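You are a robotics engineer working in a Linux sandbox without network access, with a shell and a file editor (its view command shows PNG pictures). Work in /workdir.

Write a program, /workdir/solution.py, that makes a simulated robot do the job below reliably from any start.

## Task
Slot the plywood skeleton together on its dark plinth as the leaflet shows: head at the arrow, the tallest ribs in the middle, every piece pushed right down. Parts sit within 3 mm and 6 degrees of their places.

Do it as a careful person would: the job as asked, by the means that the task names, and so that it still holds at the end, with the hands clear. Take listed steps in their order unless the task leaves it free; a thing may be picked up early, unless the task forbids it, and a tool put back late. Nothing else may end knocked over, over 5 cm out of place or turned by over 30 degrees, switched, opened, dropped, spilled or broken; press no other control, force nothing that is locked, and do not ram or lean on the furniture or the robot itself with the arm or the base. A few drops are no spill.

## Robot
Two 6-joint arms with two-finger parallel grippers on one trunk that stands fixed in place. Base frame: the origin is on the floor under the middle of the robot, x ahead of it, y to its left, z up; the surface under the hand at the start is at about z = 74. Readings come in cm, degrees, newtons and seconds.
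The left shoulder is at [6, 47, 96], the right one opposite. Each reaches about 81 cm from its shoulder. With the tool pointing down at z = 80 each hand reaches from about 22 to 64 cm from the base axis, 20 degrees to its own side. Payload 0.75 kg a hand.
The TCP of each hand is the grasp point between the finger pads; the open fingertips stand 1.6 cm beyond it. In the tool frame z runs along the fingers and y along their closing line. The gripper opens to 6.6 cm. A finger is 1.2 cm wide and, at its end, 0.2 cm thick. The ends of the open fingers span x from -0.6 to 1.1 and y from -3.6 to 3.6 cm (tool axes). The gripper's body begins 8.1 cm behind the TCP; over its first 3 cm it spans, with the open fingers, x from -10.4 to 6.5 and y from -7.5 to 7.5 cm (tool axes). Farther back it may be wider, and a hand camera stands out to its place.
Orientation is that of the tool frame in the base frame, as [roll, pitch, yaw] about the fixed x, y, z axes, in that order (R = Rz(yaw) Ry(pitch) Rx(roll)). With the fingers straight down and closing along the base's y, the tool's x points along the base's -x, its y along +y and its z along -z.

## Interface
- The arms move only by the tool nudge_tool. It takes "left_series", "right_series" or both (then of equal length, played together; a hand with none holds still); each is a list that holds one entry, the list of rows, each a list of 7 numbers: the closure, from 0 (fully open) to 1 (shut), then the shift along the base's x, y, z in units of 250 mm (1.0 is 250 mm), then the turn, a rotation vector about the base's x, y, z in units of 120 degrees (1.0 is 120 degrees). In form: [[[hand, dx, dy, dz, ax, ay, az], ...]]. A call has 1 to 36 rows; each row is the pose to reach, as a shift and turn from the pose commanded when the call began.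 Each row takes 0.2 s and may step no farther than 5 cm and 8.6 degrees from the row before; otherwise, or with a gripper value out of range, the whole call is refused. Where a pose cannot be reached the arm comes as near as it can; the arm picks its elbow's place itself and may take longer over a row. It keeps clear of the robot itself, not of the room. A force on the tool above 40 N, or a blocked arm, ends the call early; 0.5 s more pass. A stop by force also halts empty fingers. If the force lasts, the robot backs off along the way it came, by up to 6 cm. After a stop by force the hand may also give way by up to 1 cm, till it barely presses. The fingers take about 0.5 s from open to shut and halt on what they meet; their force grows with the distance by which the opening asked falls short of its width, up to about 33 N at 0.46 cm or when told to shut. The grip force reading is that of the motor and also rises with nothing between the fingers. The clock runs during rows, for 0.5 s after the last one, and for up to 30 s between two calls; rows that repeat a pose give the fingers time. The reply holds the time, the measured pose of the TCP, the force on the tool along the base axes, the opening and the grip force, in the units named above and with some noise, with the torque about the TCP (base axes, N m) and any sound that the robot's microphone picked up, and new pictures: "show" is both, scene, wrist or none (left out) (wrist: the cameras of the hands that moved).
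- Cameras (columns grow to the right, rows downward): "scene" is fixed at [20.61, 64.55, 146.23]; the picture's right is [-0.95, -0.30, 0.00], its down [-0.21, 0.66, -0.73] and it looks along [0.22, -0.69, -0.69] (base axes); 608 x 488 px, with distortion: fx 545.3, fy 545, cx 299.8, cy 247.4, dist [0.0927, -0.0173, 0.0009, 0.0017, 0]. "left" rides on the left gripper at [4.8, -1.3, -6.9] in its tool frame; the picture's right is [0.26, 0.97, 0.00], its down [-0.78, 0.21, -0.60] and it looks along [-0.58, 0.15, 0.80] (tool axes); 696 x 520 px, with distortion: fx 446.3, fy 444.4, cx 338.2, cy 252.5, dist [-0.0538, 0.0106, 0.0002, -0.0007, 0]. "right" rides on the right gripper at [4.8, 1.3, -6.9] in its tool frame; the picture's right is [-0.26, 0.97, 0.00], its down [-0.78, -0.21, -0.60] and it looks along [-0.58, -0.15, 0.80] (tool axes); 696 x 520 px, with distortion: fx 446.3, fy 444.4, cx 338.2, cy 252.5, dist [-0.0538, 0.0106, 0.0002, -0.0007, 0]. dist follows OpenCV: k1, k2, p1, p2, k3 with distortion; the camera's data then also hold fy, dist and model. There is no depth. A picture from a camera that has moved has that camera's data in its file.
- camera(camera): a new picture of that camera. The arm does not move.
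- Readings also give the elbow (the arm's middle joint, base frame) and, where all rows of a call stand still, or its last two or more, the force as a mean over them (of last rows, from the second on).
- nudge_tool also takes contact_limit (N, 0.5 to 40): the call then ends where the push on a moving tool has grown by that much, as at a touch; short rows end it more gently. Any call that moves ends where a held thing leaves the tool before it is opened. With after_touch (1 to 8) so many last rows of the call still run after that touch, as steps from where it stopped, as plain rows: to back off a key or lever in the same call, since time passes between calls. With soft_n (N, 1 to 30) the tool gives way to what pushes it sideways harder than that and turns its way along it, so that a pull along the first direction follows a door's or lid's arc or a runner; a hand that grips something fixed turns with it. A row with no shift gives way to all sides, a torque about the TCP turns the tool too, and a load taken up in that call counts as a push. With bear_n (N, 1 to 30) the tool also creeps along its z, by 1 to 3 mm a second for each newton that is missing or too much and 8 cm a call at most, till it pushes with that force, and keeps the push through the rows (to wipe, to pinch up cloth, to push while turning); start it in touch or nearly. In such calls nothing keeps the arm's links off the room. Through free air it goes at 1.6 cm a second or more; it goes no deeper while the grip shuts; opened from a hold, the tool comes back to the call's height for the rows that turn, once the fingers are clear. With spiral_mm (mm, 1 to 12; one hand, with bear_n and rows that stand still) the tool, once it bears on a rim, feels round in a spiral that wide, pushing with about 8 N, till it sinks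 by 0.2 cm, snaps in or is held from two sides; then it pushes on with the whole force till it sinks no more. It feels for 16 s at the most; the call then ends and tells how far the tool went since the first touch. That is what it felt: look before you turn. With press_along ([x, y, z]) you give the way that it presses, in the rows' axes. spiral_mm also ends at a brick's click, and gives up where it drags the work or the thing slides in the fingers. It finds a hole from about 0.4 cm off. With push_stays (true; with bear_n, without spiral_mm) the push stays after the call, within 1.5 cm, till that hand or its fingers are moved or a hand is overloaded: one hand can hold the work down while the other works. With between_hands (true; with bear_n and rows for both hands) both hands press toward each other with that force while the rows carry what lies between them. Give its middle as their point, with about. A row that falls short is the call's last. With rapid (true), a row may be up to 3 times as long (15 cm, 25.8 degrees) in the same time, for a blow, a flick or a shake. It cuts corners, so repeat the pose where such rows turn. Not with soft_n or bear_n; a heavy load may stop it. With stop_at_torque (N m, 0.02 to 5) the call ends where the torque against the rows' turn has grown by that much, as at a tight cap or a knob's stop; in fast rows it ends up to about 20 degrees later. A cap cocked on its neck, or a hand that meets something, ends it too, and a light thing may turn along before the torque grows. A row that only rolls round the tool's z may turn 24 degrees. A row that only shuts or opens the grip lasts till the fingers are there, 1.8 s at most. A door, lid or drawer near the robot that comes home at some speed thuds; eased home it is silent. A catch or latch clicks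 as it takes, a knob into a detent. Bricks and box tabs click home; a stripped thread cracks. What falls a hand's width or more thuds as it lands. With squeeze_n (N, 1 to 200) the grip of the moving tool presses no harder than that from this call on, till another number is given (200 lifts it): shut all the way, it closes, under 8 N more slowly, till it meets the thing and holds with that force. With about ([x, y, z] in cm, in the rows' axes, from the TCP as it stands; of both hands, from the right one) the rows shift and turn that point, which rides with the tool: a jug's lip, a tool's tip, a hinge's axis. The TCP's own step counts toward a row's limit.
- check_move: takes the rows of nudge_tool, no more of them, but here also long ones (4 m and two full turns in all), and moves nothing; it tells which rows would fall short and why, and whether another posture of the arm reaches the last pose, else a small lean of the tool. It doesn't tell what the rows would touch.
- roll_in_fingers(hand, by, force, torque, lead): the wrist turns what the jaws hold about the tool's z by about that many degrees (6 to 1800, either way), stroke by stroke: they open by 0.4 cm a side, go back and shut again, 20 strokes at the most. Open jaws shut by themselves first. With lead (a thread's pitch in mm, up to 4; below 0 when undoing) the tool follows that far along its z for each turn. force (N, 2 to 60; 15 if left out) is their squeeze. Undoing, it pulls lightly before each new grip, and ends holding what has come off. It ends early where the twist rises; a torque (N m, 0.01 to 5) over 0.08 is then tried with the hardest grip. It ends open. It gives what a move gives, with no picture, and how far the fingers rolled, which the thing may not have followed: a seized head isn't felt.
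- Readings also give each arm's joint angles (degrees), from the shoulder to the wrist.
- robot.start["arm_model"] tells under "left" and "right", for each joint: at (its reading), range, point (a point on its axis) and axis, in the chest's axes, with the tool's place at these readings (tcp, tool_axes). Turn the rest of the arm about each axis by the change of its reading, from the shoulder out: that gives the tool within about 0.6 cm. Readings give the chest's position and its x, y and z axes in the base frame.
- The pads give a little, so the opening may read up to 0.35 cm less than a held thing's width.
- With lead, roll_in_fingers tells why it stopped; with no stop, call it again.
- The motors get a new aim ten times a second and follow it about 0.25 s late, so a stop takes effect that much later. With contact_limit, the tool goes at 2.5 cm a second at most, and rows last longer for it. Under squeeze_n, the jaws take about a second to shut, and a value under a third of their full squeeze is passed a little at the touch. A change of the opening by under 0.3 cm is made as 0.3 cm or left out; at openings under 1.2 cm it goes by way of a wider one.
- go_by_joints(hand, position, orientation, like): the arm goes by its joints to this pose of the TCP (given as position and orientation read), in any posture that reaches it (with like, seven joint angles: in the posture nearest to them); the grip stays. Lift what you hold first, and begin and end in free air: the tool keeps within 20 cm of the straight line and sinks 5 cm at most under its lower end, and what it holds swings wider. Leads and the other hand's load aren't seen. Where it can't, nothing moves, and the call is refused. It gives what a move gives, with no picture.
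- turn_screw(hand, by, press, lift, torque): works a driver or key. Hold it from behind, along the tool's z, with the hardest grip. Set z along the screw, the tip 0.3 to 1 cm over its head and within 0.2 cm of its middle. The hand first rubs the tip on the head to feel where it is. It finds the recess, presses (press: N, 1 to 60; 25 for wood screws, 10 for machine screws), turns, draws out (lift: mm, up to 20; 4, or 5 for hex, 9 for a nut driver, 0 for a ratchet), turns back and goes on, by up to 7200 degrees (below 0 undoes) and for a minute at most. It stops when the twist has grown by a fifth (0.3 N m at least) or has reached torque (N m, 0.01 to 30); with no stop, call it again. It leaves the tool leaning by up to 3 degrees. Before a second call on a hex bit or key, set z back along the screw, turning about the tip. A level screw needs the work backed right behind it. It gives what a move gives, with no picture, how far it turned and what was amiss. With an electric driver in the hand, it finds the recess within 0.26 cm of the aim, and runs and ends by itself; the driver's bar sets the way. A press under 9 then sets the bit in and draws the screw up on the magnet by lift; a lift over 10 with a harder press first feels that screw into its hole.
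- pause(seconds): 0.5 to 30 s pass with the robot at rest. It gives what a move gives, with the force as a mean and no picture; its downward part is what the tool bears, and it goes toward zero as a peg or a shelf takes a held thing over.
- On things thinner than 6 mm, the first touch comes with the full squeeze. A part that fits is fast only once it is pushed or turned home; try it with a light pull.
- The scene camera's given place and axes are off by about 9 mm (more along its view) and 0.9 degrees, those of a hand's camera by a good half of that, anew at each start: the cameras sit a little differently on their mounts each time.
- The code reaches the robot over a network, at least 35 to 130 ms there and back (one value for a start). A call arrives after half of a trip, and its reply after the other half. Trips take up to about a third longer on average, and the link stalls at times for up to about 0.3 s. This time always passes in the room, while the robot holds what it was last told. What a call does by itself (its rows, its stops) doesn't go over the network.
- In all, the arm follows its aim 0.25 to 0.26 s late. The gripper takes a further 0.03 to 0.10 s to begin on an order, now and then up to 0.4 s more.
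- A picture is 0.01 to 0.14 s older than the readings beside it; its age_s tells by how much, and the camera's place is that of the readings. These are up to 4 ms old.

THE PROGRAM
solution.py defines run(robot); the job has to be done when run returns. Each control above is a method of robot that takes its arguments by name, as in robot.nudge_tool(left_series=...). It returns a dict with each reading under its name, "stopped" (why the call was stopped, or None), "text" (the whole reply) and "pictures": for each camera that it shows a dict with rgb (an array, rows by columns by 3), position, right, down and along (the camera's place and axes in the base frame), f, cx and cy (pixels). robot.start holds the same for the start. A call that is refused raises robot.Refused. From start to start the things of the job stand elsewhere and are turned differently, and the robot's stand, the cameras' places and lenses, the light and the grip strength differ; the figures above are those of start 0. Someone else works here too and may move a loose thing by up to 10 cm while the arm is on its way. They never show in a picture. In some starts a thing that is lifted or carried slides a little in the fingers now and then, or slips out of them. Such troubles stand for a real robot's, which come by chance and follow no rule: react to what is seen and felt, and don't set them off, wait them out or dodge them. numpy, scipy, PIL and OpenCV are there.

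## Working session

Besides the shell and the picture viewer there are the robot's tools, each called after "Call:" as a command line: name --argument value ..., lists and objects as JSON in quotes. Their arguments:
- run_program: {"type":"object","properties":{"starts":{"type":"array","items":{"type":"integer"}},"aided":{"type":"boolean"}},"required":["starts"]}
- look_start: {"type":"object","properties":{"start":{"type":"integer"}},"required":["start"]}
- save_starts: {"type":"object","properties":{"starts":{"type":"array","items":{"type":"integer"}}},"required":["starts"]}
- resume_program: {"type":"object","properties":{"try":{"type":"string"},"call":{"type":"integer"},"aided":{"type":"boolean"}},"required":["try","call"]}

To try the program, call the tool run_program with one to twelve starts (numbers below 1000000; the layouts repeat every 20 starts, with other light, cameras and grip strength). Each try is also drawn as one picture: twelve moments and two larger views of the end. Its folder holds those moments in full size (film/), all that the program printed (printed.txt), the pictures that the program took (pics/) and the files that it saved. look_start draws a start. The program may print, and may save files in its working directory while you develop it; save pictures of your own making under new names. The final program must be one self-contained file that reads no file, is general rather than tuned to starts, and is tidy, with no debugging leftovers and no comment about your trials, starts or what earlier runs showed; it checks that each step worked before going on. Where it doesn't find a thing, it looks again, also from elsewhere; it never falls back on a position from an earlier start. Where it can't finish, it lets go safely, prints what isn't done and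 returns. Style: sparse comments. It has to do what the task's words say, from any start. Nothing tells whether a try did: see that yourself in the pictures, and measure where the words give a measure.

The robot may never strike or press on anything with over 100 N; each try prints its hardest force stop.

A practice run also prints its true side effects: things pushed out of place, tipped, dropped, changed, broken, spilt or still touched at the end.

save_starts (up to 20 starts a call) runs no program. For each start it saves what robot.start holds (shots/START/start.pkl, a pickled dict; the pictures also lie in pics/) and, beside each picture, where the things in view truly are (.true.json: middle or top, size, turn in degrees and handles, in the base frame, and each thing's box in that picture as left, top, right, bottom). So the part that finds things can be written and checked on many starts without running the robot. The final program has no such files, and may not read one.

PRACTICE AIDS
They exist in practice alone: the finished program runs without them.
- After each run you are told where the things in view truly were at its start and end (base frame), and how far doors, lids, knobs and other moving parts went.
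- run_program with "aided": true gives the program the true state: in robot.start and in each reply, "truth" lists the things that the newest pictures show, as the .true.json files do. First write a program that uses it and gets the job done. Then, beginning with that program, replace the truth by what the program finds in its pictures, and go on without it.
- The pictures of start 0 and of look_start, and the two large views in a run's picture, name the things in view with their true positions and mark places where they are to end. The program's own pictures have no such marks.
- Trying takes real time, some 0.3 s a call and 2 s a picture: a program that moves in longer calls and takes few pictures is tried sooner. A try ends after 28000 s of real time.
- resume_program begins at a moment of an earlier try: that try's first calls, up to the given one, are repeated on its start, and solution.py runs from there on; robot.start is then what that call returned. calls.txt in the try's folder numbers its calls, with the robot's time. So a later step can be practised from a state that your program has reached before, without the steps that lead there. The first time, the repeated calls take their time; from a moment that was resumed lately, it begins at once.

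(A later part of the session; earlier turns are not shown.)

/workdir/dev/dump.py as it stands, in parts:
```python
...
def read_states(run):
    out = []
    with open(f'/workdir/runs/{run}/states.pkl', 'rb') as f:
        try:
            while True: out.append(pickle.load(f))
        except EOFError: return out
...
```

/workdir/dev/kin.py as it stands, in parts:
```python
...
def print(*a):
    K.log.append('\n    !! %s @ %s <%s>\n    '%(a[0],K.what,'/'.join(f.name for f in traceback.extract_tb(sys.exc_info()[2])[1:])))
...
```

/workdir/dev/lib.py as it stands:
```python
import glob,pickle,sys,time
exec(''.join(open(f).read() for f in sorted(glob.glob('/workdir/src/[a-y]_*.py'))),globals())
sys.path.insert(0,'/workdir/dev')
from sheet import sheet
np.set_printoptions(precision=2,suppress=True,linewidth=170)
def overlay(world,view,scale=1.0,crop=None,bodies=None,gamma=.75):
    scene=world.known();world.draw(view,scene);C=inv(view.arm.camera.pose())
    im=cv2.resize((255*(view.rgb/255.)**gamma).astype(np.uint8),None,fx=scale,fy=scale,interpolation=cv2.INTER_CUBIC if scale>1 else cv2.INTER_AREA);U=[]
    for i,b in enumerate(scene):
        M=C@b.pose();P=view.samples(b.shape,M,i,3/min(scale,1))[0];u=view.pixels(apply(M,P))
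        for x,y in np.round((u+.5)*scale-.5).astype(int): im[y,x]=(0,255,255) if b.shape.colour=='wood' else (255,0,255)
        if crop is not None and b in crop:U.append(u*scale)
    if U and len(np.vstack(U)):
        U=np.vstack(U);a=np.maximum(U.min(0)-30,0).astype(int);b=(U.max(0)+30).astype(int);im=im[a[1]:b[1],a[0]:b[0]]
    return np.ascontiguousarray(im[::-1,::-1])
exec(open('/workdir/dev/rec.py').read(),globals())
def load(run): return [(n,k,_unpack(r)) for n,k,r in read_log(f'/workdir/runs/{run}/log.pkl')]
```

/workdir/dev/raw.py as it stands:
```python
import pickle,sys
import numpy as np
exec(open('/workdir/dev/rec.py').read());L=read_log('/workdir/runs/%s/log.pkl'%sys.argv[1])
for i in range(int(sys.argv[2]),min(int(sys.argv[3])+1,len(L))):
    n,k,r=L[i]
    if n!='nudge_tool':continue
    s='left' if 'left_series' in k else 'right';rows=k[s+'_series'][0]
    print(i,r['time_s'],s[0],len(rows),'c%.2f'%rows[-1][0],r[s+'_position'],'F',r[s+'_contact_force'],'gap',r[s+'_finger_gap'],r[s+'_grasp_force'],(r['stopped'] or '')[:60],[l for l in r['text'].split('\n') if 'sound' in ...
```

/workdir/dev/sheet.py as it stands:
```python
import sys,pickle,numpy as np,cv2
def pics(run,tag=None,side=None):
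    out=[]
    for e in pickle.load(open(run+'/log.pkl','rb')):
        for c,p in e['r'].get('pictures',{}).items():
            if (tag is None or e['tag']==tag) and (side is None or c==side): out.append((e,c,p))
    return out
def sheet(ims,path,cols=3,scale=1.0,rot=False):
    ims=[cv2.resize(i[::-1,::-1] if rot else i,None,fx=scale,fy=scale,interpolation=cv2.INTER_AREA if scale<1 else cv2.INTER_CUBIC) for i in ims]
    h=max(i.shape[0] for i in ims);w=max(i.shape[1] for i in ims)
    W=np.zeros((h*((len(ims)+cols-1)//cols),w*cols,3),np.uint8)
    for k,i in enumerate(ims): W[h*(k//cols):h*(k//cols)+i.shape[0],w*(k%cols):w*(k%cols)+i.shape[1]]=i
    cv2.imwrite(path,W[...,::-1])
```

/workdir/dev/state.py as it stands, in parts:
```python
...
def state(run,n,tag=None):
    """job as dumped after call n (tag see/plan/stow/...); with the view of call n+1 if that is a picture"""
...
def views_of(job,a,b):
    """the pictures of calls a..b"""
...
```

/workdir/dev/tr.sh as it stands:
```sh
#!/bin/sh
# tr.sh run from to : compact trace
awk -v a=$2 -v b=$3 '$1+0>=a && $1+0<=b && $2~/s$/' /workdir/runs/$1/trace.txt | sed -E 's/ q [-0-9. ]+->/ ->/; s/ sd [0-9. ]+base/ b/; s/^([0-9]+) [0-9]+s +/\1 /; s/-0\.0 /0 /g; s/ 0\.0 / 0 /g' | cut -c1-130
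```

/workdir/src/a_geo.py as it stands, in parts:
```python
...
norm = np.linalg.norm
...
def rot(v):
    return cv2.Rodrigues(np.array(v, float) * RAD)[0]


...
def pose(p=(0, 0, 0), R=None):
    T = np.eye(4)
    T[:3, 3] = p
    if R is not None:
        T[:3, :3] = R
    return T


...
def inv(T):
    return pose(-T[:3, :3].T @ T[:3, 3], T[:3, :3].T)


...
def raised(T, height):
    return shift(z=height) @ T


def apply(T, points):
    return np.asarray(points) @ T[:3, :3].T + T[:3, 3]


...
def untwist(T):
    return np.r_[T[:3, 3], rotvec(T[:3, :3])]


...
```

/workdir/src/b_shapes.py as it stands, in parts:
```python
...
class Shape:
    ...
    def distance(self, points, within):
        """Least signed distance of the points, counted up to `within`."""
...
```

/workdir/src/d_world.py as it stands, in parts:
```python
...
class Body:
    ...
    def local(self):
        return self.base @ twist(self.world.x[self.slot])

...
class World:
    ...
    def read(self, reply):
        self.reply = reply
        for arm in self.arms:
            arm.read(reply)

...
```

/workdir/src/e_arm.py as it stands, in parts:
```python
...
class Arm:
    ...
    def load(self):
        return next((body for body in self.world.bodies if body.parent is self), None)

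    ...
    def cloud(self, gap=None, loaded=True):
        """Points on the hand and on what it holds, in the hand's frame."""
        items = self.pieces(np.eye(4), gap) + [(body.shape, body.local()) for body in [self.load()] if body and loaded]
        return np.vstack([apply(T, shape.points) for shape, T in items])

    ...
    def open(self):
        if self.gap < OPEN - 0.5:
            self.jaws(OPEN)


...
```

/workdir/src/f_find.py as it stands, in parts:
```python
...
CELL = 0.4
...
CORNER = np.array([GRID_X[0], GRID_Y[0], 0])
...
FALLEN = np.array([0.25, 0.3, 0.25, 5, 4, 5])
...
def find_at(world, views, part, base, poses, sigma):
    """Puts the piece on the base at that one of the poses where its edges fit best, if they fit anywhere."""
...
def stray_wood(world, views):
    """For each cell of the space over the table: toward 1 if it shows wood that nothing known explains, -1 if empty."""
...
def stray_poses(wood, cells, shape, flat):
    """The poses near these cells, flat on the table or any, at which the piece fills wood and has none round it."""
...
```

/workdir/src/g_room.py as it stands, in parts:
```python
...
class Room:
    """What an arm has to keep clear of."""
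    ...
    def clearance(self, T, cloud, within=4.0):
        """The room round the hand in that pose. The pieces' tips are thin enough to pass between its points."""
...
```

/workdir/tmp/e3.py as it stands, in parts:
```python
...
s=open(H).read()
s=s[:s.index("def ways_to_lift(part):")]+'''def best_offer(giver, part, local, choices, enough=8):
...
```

View /workdir/runs/041_start16/film.png

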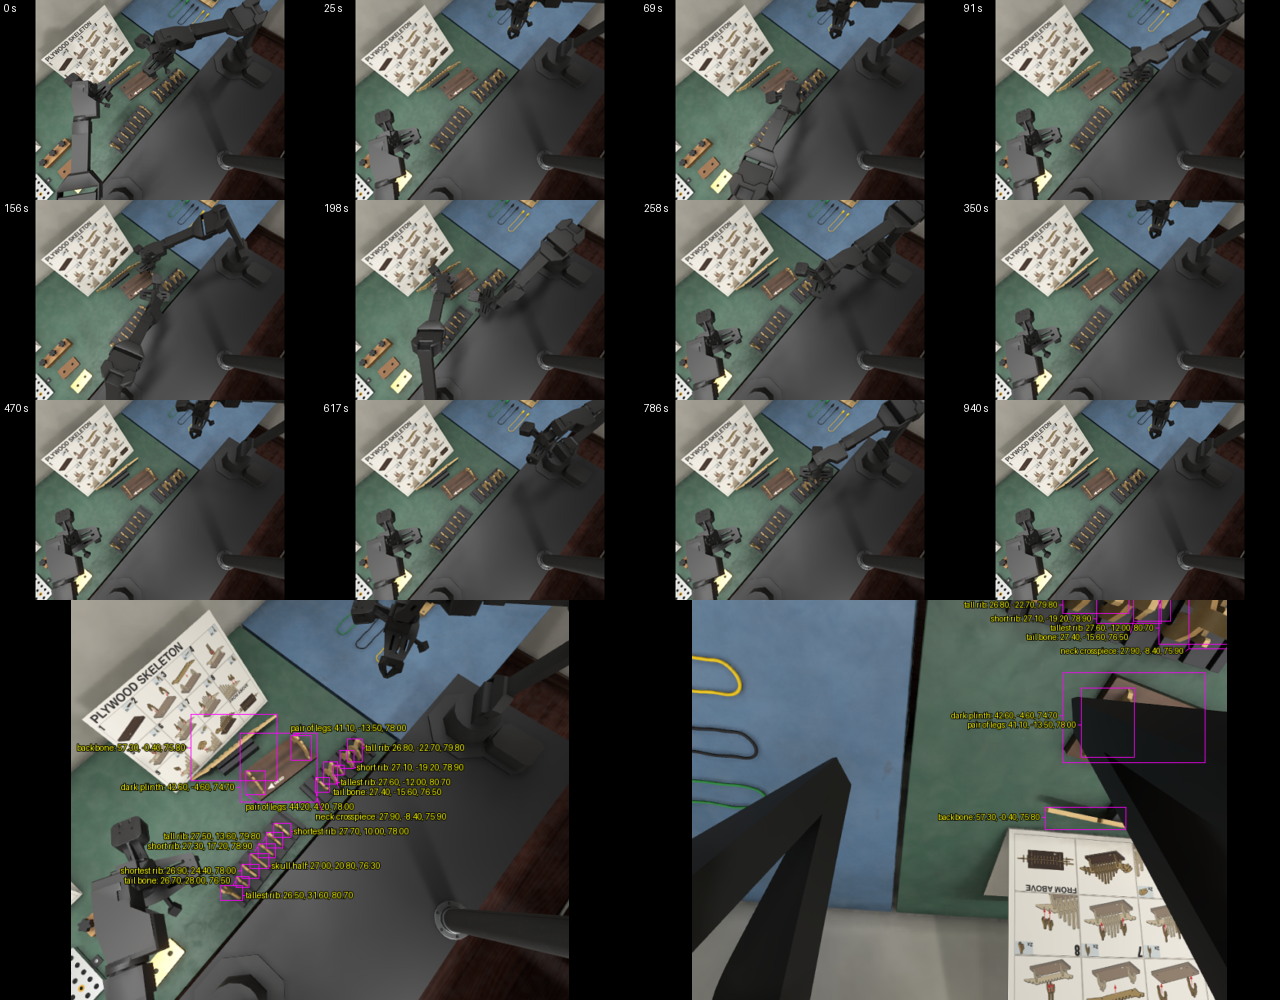

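```bash
cd /workdir; dev/tr.sh 041_start16 88 146 | cut -c1-220 | head -90; cat dev/state.py; cat dev/cs.py | head -30
```

```text
88 see l 9-7 err -0.3 0 0.2 |0.0 0 0.0 b 43.05 -3.89 -99.2
89 see r 998 err 0.2 0.2 -0.4 |0.1 0 0.1 b 43.01 -3.87 -99.2
90 mv1 lag 0.4 -0.2 2.4 -> 0.4 -0.1 -0.6 |0.1 0 0.1
93 see r 999 err -0.4 0 -0.5 |-0.1 0.5 0.3 b 43.03 -3.92 -99.3
93 PICK backbone R w0.6(2.0,2.0)t40 c1.3
96 see r 87
101 gap 0.52 0.9 0 0.4 |0.0 0.2 0.0
101 PUT plinth 0 0.0
102 PRINT Trouble: the right arm was stopped in row 6 (right hand): the held thing left the tool; the commanded pose is now the me
102 STOW
103 PRINT Trouble while putting back: the backbone slipped out of the fingers.
103 STOCK
127 CHECK faults [] worst 0.1 0.3 0.3 |0.0 0 0.1 at [1 0 1 1 1 0]
145 names views 18 unnamed []
145 find_stray backbone False 
145 STOW
145 PRINT Trouble: the backbone was not found.
145 STOCK
exec(open('/workdir/dev/lib.py').read(),globals())
exec(open('/workdir/dev/dump.py').read(),globals())
_cache={}
def state(run,n,tag=None):
    """job as dumped after call n (tag see/plan/stow/...); with the view of call n+1 if that is a picture"""
    if run not in _cache: _cache[run]=read_log(f'/workdir/runs/{run}/log.pkl'),read_states(run)
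    log,S=_cache[run];S=[s for s in S if s['n']<=n and tag in (None,s['tag'])][-1];n=S['n']
    class Rb: start=_unpack(log[0][2])
    job=Job(Rb);w=job.world;job.log=log;job.n=n
    _restore(job,S,next(e[2] for e in log[n::-1] if 'left_position' in e[2]))
    if n+1<len(log) and log[n+1][0]=='camera':
        side=log[n+1][1]['camera'];return job,w.look(w.arms[side=='right'],_unpack(log[n+1][2])['pictures'][side])
    return job,None
def views_of(job,a,b):
    """the pictures of calls a..b"""
    w=job.world;out=[];now=w.reply
    for i in range(a,min(b+1,len(job.log))):
        if job.log[i][0]=='camera':
            w.read(next(e[2] for e in job.log[i::-1] if 'left_position' in e[2]));side=job.log[i][1]['camera']
            out.append(w.look(w.arms[side=='right'],_unpack(job.log[i][2])['pictures'][side]));out[-1].n=i
    w.read(now);return out
# contact sheet of see-overlays: cs.py run scale cols n1 n2 ...
import sys,cv2,numpy as np,glob
sys.path.insert(0,'/workdir/dev');from sheet import sheet
ims=[]
for a in sys.argv[3:]:
    if '_' in a or a=='tmp': run=a;continue
    n,*c=a.split(':');im=cv2.imread(('/workdir/tmp/see/%04d.jpg'%int(n)) if run=='tmp' else '/workdir/runs/%s/see/%04d.jpg'%(run,int(n)))[...,::-1].copy()
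    if c: x,y,z=map(float,c);w,h=int(696/z),int(520/z);x=int(np.clip(x-w/2,0,696-w));y=int(np.clip(y-h/2,0,520-h));im=cv2.resize(im[y:y+h,x:x+w],(696,520),interpolation=cv2.INTER_CUBIC)
    cv2.putText(im,n,(5,25),0,.9,(255,255,0),2);ims.append(im)
sheet(ims,'/workdir/tmp/a.png',int(sys.argv[2]),float(sys.argv[1]))
```

```bash
cd /workdir; cat > tmp/t1.py <<'EOF'
exec(open('dev/state.py').read())
import sys
sys.path.insert(0,'dev');from sheet import sheet
job,_=state('041_start16',126)
V=views_of(job,103,145)
print([v.n for v in V])
sheet([v.rgb for v in V[:10]],'tmp/a.png',4,0.6)
w=job.world
for b in (job.holder,job.leaflet,job.plinth): print(b.name,b.parent and b.parent.name,np.round(untwist(b.pose()),1))
EOF
python tmp/t1.py; dev/tr.sh 041_start16 145 346 | cut -c1-200 | head -60; cat dev/lib.py
```

```text
[107, 109, 111, 113, 115, 119, 121, 123, 125, 127, 130, 132, 134, 136, 139, 141, 143, 145]
holder table [ 54.9   2.2  74.1   0.   -0.  -96.9]
leaflet table [61.3  2.1 74.1 -0.  -0.   1.3]
plinth table [ 43.   -3.9  74.    0.1  -0.  -99.3]
145 names views 18 unnamed []
145 find_stray backbone False 
145 STOW
145 PRINT Trouble: the backbone was not found.
145 STOCK
167 CHECK faults [] worst 0.1 0.3 0.2 |0.1 0 0.2 at [0 0 1 0 1 0]
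185 names views 18 unnamed []
185 find_stray backbone False 
185 STOW
185 PRINT Trouble: the backbone was not found.
185 STOCK
207 CHECK faults [] worst 0.1 0.2 0.1 |0.1 0.1 0.1 at [1 1 1 1 0 1]
225 names views 18 unnamed []
225 find_stray backbone False 
225 STOW
225 PRINT Trouble: the backbone was not found.
225 STOCK
247 CHECK faults [] worst 0.2 0.2 0.3 |0.1 0 0.0 at [1 0 1 1 0 0]
265 names views 18 unnamed []
265 find_at backbone True
265 find_stray backbone True 58.18 1.71 75.47 n -0.74 0.08 -0.67 up 0.67 -0.02 -0.75
265 racks ['nAtCBs+', 'DBCs+DtA'] [np.float64(0.9926470588235294), np.float64(0.9852941176470589)]
265 STOW
265 PRINT Trouble: no arm can pick up the backbone as it lies.
265 STOCK
287 CHECK faults [] worst 0.1 0.4 0.3 |0.2 0 0.1 at [1 1 1 1 1 0]
305 names views 18 unnamed []
305 find_stray backbone False 
305 STOW
305 PRINT Trouble: the backbone was not found.
305 STOCK
327 CHECK faults [] worst 0.2 0.2 0.3 |0.1 0.2 0.2 at [0 0 1 0 0 0]
345 names views 18 unnamed []
345 find_at backbone True
345 find_stray backbone True 58.16 1.72 75.49 n -0.74 0.08 -0.66 up 0.66 -0.02 -0.75
345 racks ['nAtCBs+', 'DBCs+DtA'] [np.float64(0.9926470588235294), np.float64(0.9852941176470589)]
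345 STOW
345 PRINT Trouble: no arm can pick up the backbone as it lies.
346 PRINT Not done: still to be fitted: backbone, tallest rib, tallest rib, tall rib, tall rib, short rib, short rib, shortest rib
import glob,pickle,sys,time
exec(''.join(open(f).read() for f in sorted(glob.glob('/workdir/src/[a-y]_*.py'))),globals())
sys.path.insert(0,'/workdir/dev')
from sheet import sheet
np.set_printoptions(precision=2,suppress=True,linewidth=170)
def overlay(world,view,scale=1.0,crop=None,bodies=None,gamma=.75):
    scene=world.known();world.draw(view,scene);C=inv(view.arm.camera.pose())
    im=cv2.resize((255*(view.rgb/255.)**gamma).astype(np.uint8),None,fx=scale,fy=scale,interpolation=cv2.INTER_CUBIC if scale>1 else cv2.INTER_AREA);U=[]
    for i,b in enumerate(scene):
        M=C@b.pose();P=view.samples(b.shape,M,i,3/min(scale,1))[0];u=view.pixels(apply(M,P))
        for x,y in np.round((u+.5)*scale-.5).astype(int): im[y,x]=(0,255,255) if b.shape.colour=='wood' else (255,0,255)
        if crop is not None and b in crop:U.append(u*scale)
    if U and len(np.vstack(U)):
        U=np.vstack(U);a=np.maximum(U.min(0)-30,0).astype(int);b=(U.max(0)+30).astype(int);im=im[a[1]:b[1],a[0]:b[0]]
    return np.ascontiguousarray(im[::-1,::-1])
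exec(open('/workdir/dev/rec.py').read(),globals())
def load(run): return [(n,k,_unpack(r)) for n,k,r in read_log(f'/workdir/runs/{run}/log.pkl')]
```

View /workdir/tmp/a.png

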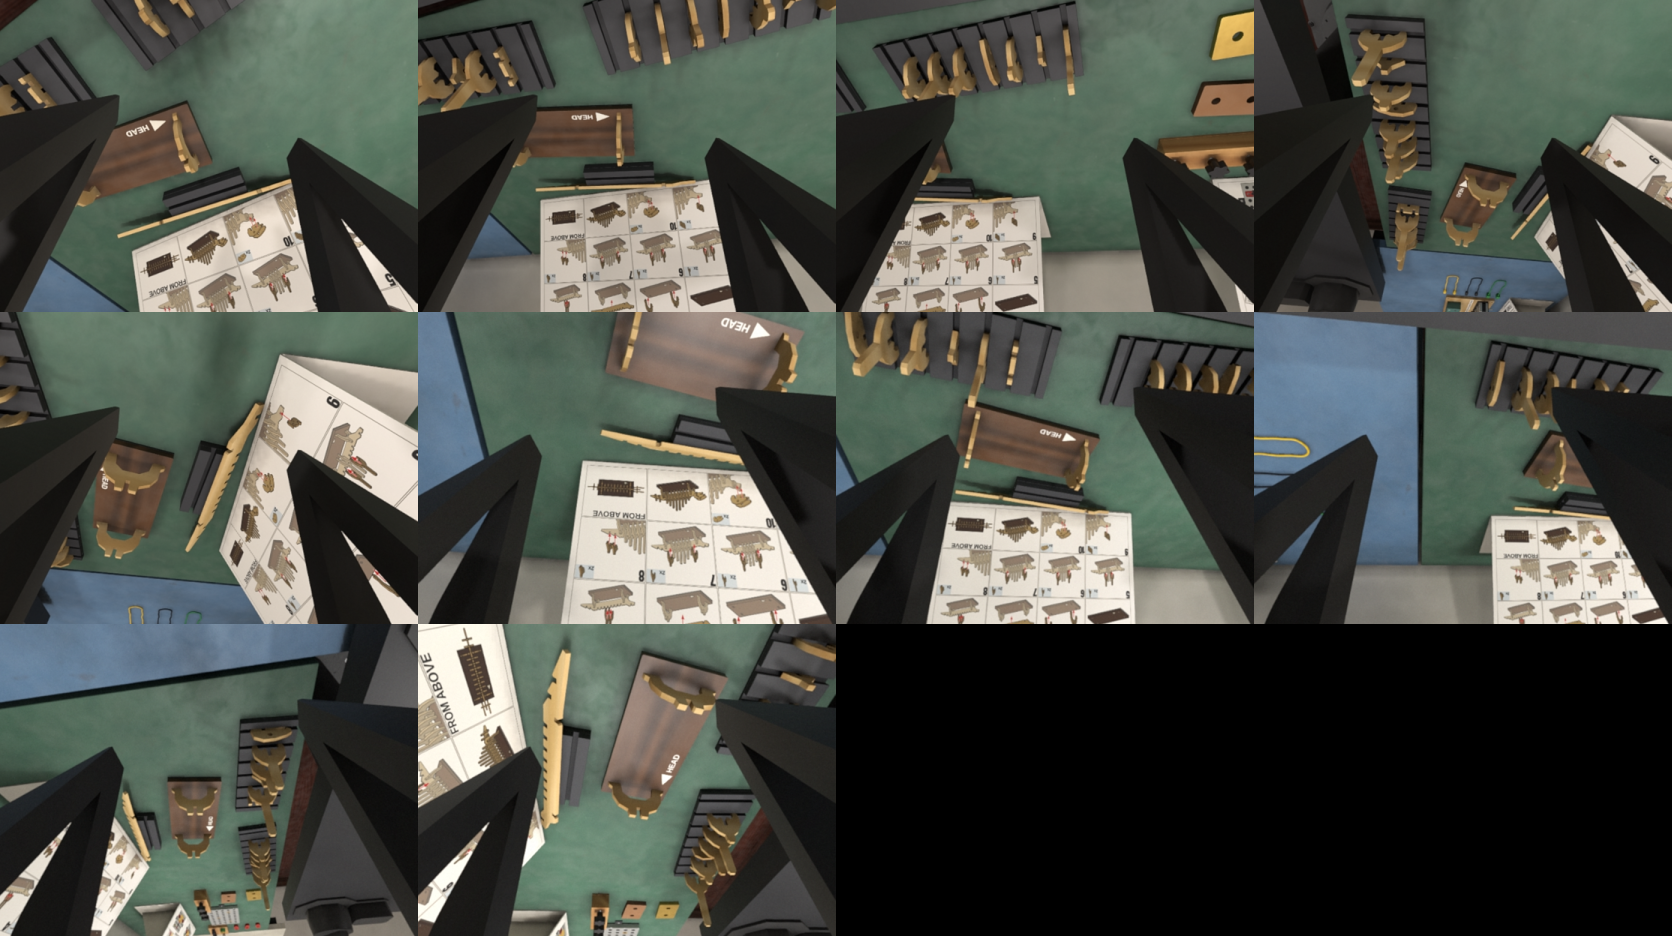

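```bash
cd /workdir; dev/tr.sh 041_start1 150 210 | cut -c1-200 | head -60; ls runs/041_start1/see | tail -5
```

```text
151 gap 1.26 0.5 0 0.3 |0 0.1 -0.0
151 PUT plinth -1.0 0.0
153 mv13 lag -0.7 1.0 -0.3 -> -6.8 57.0 82.3 |0.5 0.1 -1.6
153 PRINT TESTDROP tallest rib 43 -2 86
156 PRINT Trouble: the tallest rib slipped out of the fingers.
156 STOW
157 STOCK
180 CHECK faults [] worst 0.2 0.3 0.2 |0.1 0.1 0.1 at [2 3 1 2 1 3]
195 names views 17 unnamed ['tallest rib']
195 find_at tallest rib True
195 find_stray tallest rib True 36.14 -3.00 75.85 n -0.00 0.00 1.00 up -0.91 0.41 -0.00
195 racks ['DBCs+Dt', 'ntCBs+'] [np.float64(1.0), np.float64(0.9485294117647058)]
195 STOW
195 PICK tallest rib R w1.4(0.0,6.4)t90 c0.0
198 see r 9
203 gap 1.36 -0.1 0 -0.4 |0.0 0.1 0.0
203 HANDOVER
204 see r 6
204 PRINT Trouble: the right arm finds no free way.
204 STOW
205 HANDOVER
206 see r 6
206 PRINT Trouble while putting back: the right arm finds no free way.
206 STOCK
206 STOW
207 HANDOVER
208 see r 6
208 PRINT Trouble while putting back: the right arm finds no free way.
208 STOW
209 HANDOVER
210 see r 6
210 PRINT Trouble while putting back: the right arm finds no free way.
210 PRINT Trouble: the right arm finds no free way.
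210 STOW
9005.jpg
9006.jpg
9007.jpg
9008.jpg
9009.jpg
```

View /workdir/runs/041_start1/film.png

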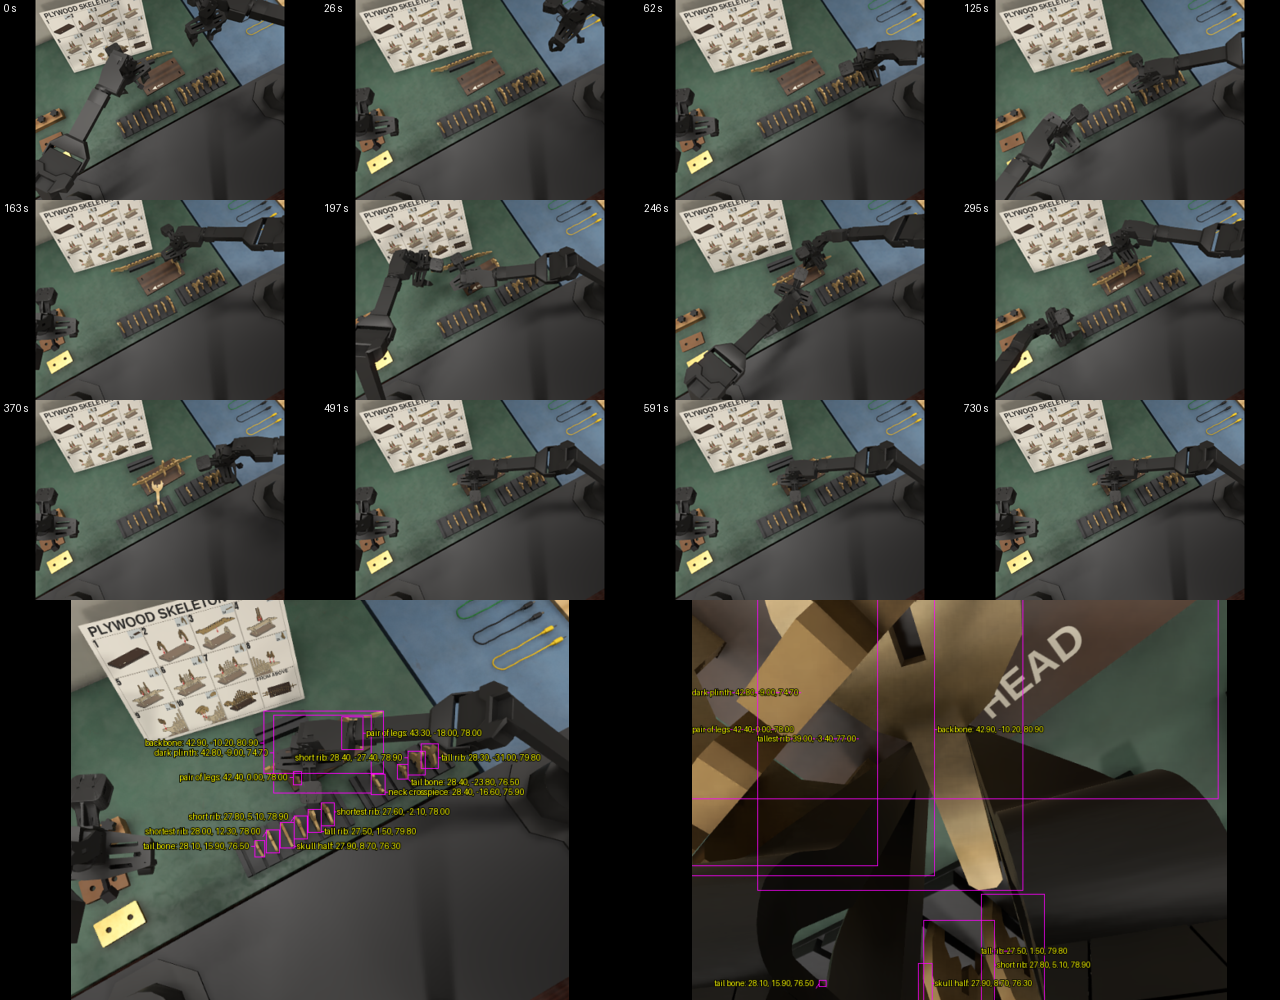

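```bash
cd /workdir; python dev/raw.py 041_start1 195 204 | cut -c1-250; cat > tmp/t1.py <<'EOF'
exec(open('dev/state.py').read())
run='041_start1'
print([(s['n'],s['tag']) for s in read_states(run) if 190<s['n']<210])
job,v=state(run,197)
w=job.world;arm=w.arms[1]
part=[p for p in job.parts if p.parent is w.table][0]
print(untwist(part.pose()))
job2,v2=state(run,203)
w=job2.world;arm=w.arms[1];part=arm.load()
print('after',untwist(part.pose()),untwist(arm.pose()))
room=Room(arm);cl=arm.cloud()
print('clear',room.clearance(arm.pose(),cl),room.clearance(arm.pose(),arm.cloud(loaded=False)))
# the pose at the grip
e=job2.log[202][2];w.read(e);here=arm.pose();print('here',untwist(here),untwist(part.pose()))
ways=[np.array([0,0,3.2])]+[rot((0,0,yaw))@(3.5,0,rise) for rise in (2,.7) for yaw in range(0,360,30)]
for way in ways: print(way,np.array([room.clearance(pose(way*k/4)@here,cl,.7) for k in (0,1,2,3,4)]))
for sh,Ti in room.things:
    d=sh.distance(apply(Ti@here,cl),1.5)
    if d<1.4: print(sh.colour,inv(Ti)[:3,3],d,sh.distance(apply(Ti@here,arm.cloud(loaded=False)),1.5),sh.distance(apply(Ti@raised(here,2),cl),1.5))
EOF
python tmp/t1.py; python dev/cs.py 0.8 2 041_start1 198 204
```

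```text
196 433.5 l 14 c0.00 [30.33, 34.29, 104.56] F [0.7, -2.0, -7.2] gap 6.56 0.0  []
197 441.0 r 34 c0.00 [35.34, -3.59, 82.02] F [1.8, 2.5, 4.6] gap 6.6 0.1  []
199 442.6 r 2 c0.59 [35.32, -3.62, 81.88] F [-0.8, -4.0, 3.9] gap 2.69 0.0  []
200 444.2 r 5 c0.59 [35.52, -3.53, 79.0] F [2.1, 2.6, 5.0] gap 2.69 0.1  []
201 445.8 r 5 c0.59 [35.52, -3.47, 76.61] F [3.1, 2.9, 5.6] gap 2.69 0.0  []
202 447.0 r 2 c1.00 [35.47, -3.46, 76.56] F [0.6, 0.4, 4.5] gap 1.36 32.6  []
203 449.5 r 9 c1.00 [38.94, -3.49, 78.52] F [-11.9, -15.3, 1.9] gap 1.36 32.8  []
[(195, 'name'), (195, 'stow'), (195, 'plan'), (197, 'see'), (203, 'see'), (204, 'stow'), (205, 'see'), (206, 'stock'), (206, 'stow'), (207, 'see'), (208, 'stow'), (209, 'see')]
[ 41.78  -5.57  75.87  55.87 -87.08 -86.68]
after [ 45.35  -5.54  77.83  57.04 -86.61 -87.74] [  39.54   -2.88   77.24 -174.71   37.94   -0.39]
clear 0.5906251757844287 0.5906251757844287
here [  36.08   -2.84   75.27 -174.62   38.22   -0.32] [ 41.88  -5.52  75.86  56.91 -86.7  -87.92]
[0.  0.  3.2] [0.25 0.52 0.6  0.6  0.05]
[3.5 0.  2. ] [0.25 0.25 0.7  0.7  0.55]
[3.03 1.75 2.  ] [ 0.25  0.28  0.29 -0.14 -0.28]
[1.75 3.03 2.  ] [ 0.25  0.5   0.03 -0.06  0.28]
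[0.  3.5 2. ] [ 0.25  0.48 -0.27 -0.1  -0.27]
[-1.75  3.03  2.  ] [ 0.25  0.49 -0.25 -0.26 -0.24]
[-3.03  1.75  2.  ] [ 0.25  0.54  0.41 -0.01 -0.12]
[-3.5  0.   2. ] [ 0.25  0.25 -0.1  -0.15 -0.14]
[-3.03 -1.75  2.  ] [ 0.25 -0.18 -0.14 -0.18 -0.25]
[-1.75 -3.03  2.  ] [ 0.25 -0.17 -0.08 -0.08  0.69]
[-0.  -3.5  2. ] [ 0.25 -0.25 -0.07  0.35  0.67]
[ 1.75 -3.03  2.  ] [ 0.25  0.17  0.4   0.52 -0.09]
[ 3.03 -1.75  2.  ] [ 0.25  0.3   0.7   0.25 -0.23]
[3.5 0.  0.7] [ 0.25  0.04  0.06  0.24 -0.21]
[3.03 1.75 0.7 ] [ 0.25  0.14  0.04 -0.25 -0.28]
[1.75 3.03 0.7 ] [ 0.25  0.4   0.07 -0.05  0.22]
[0.  3.5 0.7] [ 0.25  0.42 -0.27 -0.17 -0.05]
[-1.75  3.03  0.7 ] [ 0.25  0.42 -0.25 -0.26 -0.06]
[-3.03  1.75  0.7 ] [0.25 0.42 0.43 0.18 0.02]
[-3.5  0.   0.7] [ 0.25  0.25 -0.1  -0.15  0.07]
[-3.03 -1.75  0.7 ] [ 0.25 -0.18  0.08 -0.18 -0.03]
[-1.75 -3.03  0.7 ] [ 0.25 -0.17  0.15 -0.05  0.7 ]
[-0.  -3.5  0.7] [ 0.25 -0.19 -0.07  0.34  0.7 ]
[ 1.75 -3.03  0.7 ] [ 0.25  0.24  0.15  0.26 -0.08]
[ 3.03 -1.75  0.7 ] [ 0.25  0.18  0.09  0.23 -0.23]
brown [43.47 -8.74 74.16] 0.247549830178468 0.6865697687813216 1.5
grey [28.47  7.08 74.14] 0.3389051325142953 1.5 1.5
wood [28.11  1.7  74.65] 1.0689373898256929 1.0689373898256929 1.3550395656571264
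wood [28.2  -1.92 74.66] 0.60404660000361 1.5 0.600374384052208
```

View /workdir/tmp/a.png

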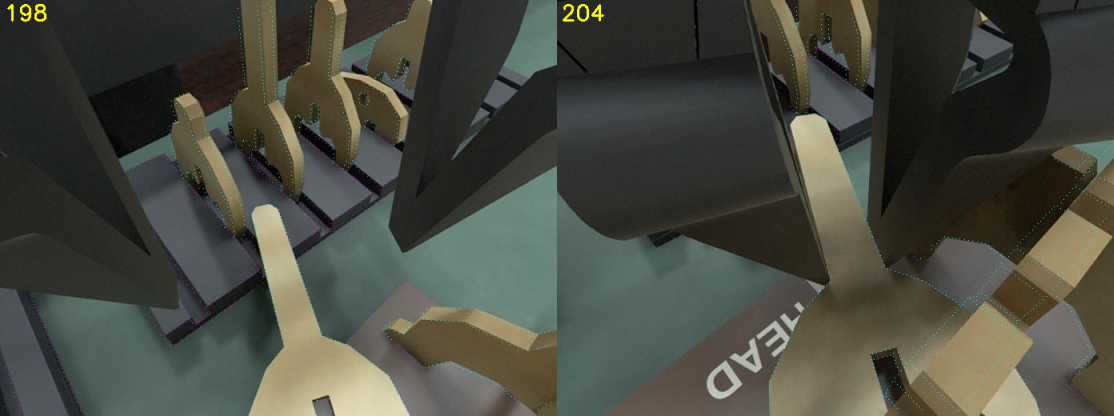

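```bash
cd /workdir; cat > tmp/t1.py <<'EOF'
exec(open('dev/state.py').read())
run='041_start16'
print([(s['n'],s['tag']) for s in read_states(run) if 100<s['n']<270])
job,_=state(run,265,'stow');Ttrue=job.world.table.pose()@job.spine.local();Tl=job.spine.local();print(untwist(Ttrue))
for n in (145,185,225,305):
    job,_=state(run,n,'stow');w=job.world;V=views_of(job,n-41,n)
    wood=stray_wood(w,V);labels=label(wood>0.45)[0]
    cl=[np.argwhere(labels==k)*CELL+CORNER for k in np.flatnonzero(np.bincount(labels.ravel())>20)[1:]]
    print(n,len(V),[(len(c),np.round(c.mean(0)),np.round(np.ptp(c,axis=0))) for c in cl])
    P=apply(Tl,job.spine.shape.points*(1,1,.6)+(0,0,.7));print(' on piece',np.round(np.percentile(map_coordinates(wood,((P-CORNER)/CELL).T,order=1),[10,25,50,75,90]),2))
    for c in cl:
        if c.mean(0)[0]>52:
            for flat in (True,False):
                print('  ',flat,[(round(norm(apply(T,job.spine.shape.points)-apply(Tl,job.spine.shape.points),axis=1).mean(),1)) for T in stray_poses(wood,c,job.spine.shape,flat)])
    print(' find_at true',find_at(w,V,job.spine,w.table,[Ttrue],FALLEN))
EOF
time python tmp/t1.py
```

```text
[(102, 'stow'), (103, 'stock'), (127, 'check'), (145, 'name'), (145, 'stow'), (145, 'stock'), (167, 'check'), (185, 'name'), (185, 'stow'), (185, 'stock'), (207, 'check'), (225, 'name'), (225, 'stow'), (225, 'stock'), (247, 'check'), (265, 'name'), (265, 'stow'), (265, 'plan'), (265, 'stock')]
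[ 56.65   1.77  77.18 -98.05 107.42 -38.9 ]
145 18 [(103, array([21., 44., 17.]), array([3., 3., 1.])), (206, array([27., 46., 17.]), array([4., 5., 2.])), (2071, array([28., 55.,  1.]), array([ 6., 10.,  4.])), (1214, array([33., 47., 16.]), array([ 8., 10.,  3.])), (1412, array([38., 55.,  1.]), array([ 5., 10.,  4.])), (1133, array([43., 47., 14.]), array([ 7., 12.,  4.])), (862, array([42., 57., 11.]), array([7., 8., 4.])), (1065, array([ 48., -55.,   9.]), array([ 5., 12.,  6.])), (4046, array([48., 51.,  2.]), array([ 5., 17.,  7.])), (423, array([ 51., -55.,   9.]), array([ 4., 12.,  6.])), (27, array([52., 44., 14.]), array([1., 5., 1.])), (189, array([ 55., -55.,   7.]), array([ 4., 10.,  3.])), (59, array([54., 55., 12.]), array([2., 9., 2.])), (1595, array([58.,  0.,  2.]), array([ 5., 32.,  4.])), (179, array([57., 56.,  8.]), array([ 3., 10.,  4.]))]
 on piece [0.16 0.51 0.69 0.78 0.84]
   True [np.float64(55.1), np.float64(52.5), np.float64(48.0), np.float64(50.2)]
   False [np.float64(48.7), np.float64(48.4), np.float64(49.4), np.float64(47.3), np.float64(53.3), np.float64(51.7), np.float64(51.3), np.float64(49.5)]
   True [np.float64(62.0), np.float64(57.4), np.float64(59.8), np.float64(59.4)]
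   False [np.float64(62.1), np.float64(62.0), np.float64(50.7), np.float64(55.7), np.float64(59.5), np.float64(61.5), np.float64(61.8), np.float64(61.0)]
   True [np.float64(61.0), np.float64(60.9), np.float64(60.5), np.float64(59.3)]
   False [np.float64(59.5), np.float64(59.2), np.float64(58.9), np.float64(51.7), np.float64(60.2), np.float64(61.9), np.float64(59.6), np.float64(59.4)]
   True [np.float64(8.0), np.float64(18.3), np.float64(3.6), np.float64(17.3)]
   False [np.float64(16.7), np.float64(4.2), np.float64(1.7), np.float64(16.8), np.float64(16.8), np.float64(16.2), np.float64(7.1), np.float64(16.5)]
   True [np.float64(61.0), np.float64(59.1), np.float64(60.3), np.float64(60.5)]
   False [np.float64(54.2), np.float64(55.2), np.float64(51.2), np.float64(60.1), np.float64(48.7), np.float64(52.2), np.float64(59.3), np.float64(54.6)]
 find_at true True
185 19 [(49, array([22., 44., 17.]), array([3., 3., 1.])), (2126, array([28., 55.,  1.]), array([ 6., 11.,  5.])), (109, array([27., 46., 17.]), array([4., 2., 2.])), (56, array([32., 48., 16.]), array([3., 3., 3.])), (1506, array([38., 55.,  1.]), array([ 5., 11.,  4.])), (1445, array([41., 54., 12.]), array([ 8., 12.,  8.])), (735, array([ 46., -56.,   9.]), array([ 6., 12.,  5.])), (3495, array([47., 53.,  2.]), array([ 6., 13.,  8.])), (257, array([ 50., -55.,   8.]), array([ 4., 12.,  5.])), (44, array([ 55., -59.,   6.]), array([3., 3., 0.])), (23, array([ 55., -57.,   7.]), array([2., 2., 0.])), (1780, array([58.,  1.,  2.]), array([ 6., 32.,  4.])), (35, array([57., 58.,  7.]), array([2., 3., 1.]))]
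 on piece [0.29 0.61 0.77 0.82 0.87]
   True [np.float64(59.9), np.float64(60.3), np.float64(59.6), np.float64(59.1)]
   False [np.float64(63.1), np.float64(62.1), np.float64(61.1), np.float64(61.3), np.float64(63.1), np.float64(61.0), np.float64(57.2), np.float64(62.1)]
   True [np.float64(59.9), np.float64(60.3), np.float64(59.7), np.float64(59.2)]
   False [np.float64(61.0), np.float64(55.5), np.float64(61.1), np.float64(60.4), np.float64(61.1), np.float64(60.8), np.float64(56.3), np.float64(60.7)]
   True [np.float64(6.0), np.float64(17.3), np.float64(18.1), np.float64(3.3)]
   False [np.float64(16.8), np.float64(3.6), np.float64(5.0), np.float64(4.0), np.float64(16.2), np.float64(16.7), np.float64(16.7), np.float64(16.3)]
   True [np.float64(61.1), np.float64(60.6), np.float64(60.0), np.float64(61.0)]
   False [np.float64(57.3), np.float64(54.9), np.float64(59.6), np.float64(55.5), np.float64(58.5), np.float64(58.1), np.float64(59.7), np.float64(60.5)]
 find_at true True
225 19 [(262, array([22., 46., 16.]), array([4., 6., 3.])), (2061, array([28., 55.,  1.]), array([ 6., 10.,  4.])), (235, array([28., 47., 16.]), array([5., 4., 3.])), (21, array([ 30., -52.,  16.]), array([0., 8., 0.])), (194, array([ 34., -56.,  14.]), array([5., 8., 6.])), (246, array([34., 49., 15.]), array([6., 7., 5.])), (24, array([ 31., -53.,  14.]), array([0., 8., 0.])), (27, array([ 32., -53.,  13.]), array([0., 8., 0.])), (22, array([ 32., -55.,  12.]), array([0., 8., 0.])), (24, array([ 33., -56.,  11.]), array([0., 6., 0.])), (1468, array([38., 55.,  1.]), array([ 5., 10.,  4.])), (55, array([ 37., -58.,  10.]), array([1., 6., 2.])), (570, array([42., 54., 11.]), array([ 7., 13.,  4.])), (4043, array([48., 53.,  2.]), array([ 7., 14.,  8.])), (403, array([ 48., -57.,   8.]), array([5.,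 9., 3.])), (153, array([ 52., -56.,   8.]), array([3., 9., 4.])), (24, array([ 56., -57.,   7.]), array([2., 2., 0.])), (24, array([ 56., -59.,   6.]), array([2., 2., 0.])), (1659, array([58.,  0.,  2.]), array([ 5., 32.,  4.])), (30, array([57., 58.,  8.]), array([2., 3., 1.]))]
 on piece [0.3  0.57 0.77 0.82 0.85]
   True [np.float64(59.7), np.float64(60.3), np.float64(59.8), np.float64(59.5)]
   False [np.float64(60.5), np.float64(54.8), np.float64(63.0), np.float64(57.6), np.float64(57.7), np.float64(61.4), np.float64(55.5), np.float64(60.8)]
   True [np.float64(59.8), np.float64(59.8), np.float64(59.5), np.float64(59.7)]
   False [np.float64(55.9), np.float64(61.4), np.float64(54.8), np.float64(59.0), np.float64(54.2), np.float64(61.8), np.float64(62.1), np.float64(55.9)]
   True [np.float64(3.9), np.float64(17.3), np.float64(18.2), np.float64(7.0)]
   False [np.float64(16.7), np.float64(0.5), np.float64(5.4), np.float64(16.9), np.float64(16.7), np.float64(2.3), np.float64(16.3), np.float64(16.3)]
   True [np.float64(61.0), np.float64(60.6), np.float64(61.0), np.float64(60.5)]
   False [np.float64(52.2), np.float64(57.9), np.float64(60.4), np.float64(56.7), np.float64(60.9), np.float64(56.7), np.float64(58.2), np.float64(56.9)]
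 find_at true True
305 19 [(2067, array([28., 55.,  1.]), array([ 6., 10.,  4.])), (23, array([31., 41., 17.]), array([2., 1., 1.])), (62, array([31., 35., 17.]), array([2., 2., 2.])), (812, array([35., 48., 15.]), array([11.,  8.,  6.])), (1368, array([38., 55.,  1.]), array([ 5., 10.,  4.])), (42, array([ 41., -56.,   6.]), array([1., 7., 1.])), (38, array([42., 46., 13.]), array([4., 4., 2.])), (1485, array([ 46., -56.,   8.]), array([ 9., 10.,  4.])), (3970, array([48., 52.,  2.]), array([ 6., 16.,  7.])), (189, array([ 52., -58.,   7.]), array([2., 5., 3.])), (46, array([ 56., -59.,   6.]), array([3., 3., 1.])), (1659, array([58.,  0.,  2.]), array([ 5., 32.,  4.])), (130, array([56., 57.,  7.]), array([3., 7., 3.])), (21, array([ 58., -59.,   7.]), array([1., 2., 1.]))]
 on piece [0.14 0.46 0.72 0.77 0.82]
   True [np.float64(59.8), np.float64(59.7), np.float64(59.6), np.float64(59.6)]
   False [np.float64(56.6), np.float64(57.7), np.float64(56.5), np.float64(57.0), np.float64(60.7), np.float64(61.1), np.float64(61.1), np.float64(56.4)]
   True [np.float64(59.6), np.float64(59.5), np.float64(59.4), np.float64(59.8)]
   False [np.float64(61.9), np.float64(59.5), np.float64(62.1), np.float64(57.5), np.float64(61.2), np.float64(60.8), np.float64(56.8), np.float64(62.3)]
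   True [np.float64(7.3), np.float64(4.5), np.float64(17.3), np.float64(18.1)]
   False [np.float64(16.7), np.float64(3.8), np.float64(3.3), np.float64(16.7), np.float64(3.0), np.float64(16.8), np.float64(16.2), np.float64(5.1)]
   True [np.float64(61.2), np.float64(60.6), np.float64(60.5), np.float64(59.3)]
   False [np.float64(60.5), np.float64(59.9), np.float64(59.5), np.float64(52.2), np.float64(60.3), np.float64(59.4), np.float64(55.9), np.float64(57.7)]
   True [np.float64(59.6), np.float64(59.5), np.float64(59.4), np.float64(59.8)]
   False [np.float64(62.0), np.float64(56.8), np.float64(61.7), np.float64(56.6), np.float64(61.8), np.float64(58.0), np.float64(60.3), np.float64(62.4)]
 find_at true True
real	0m57.176s
user	1m1.971s
sys	0m2.331s
```

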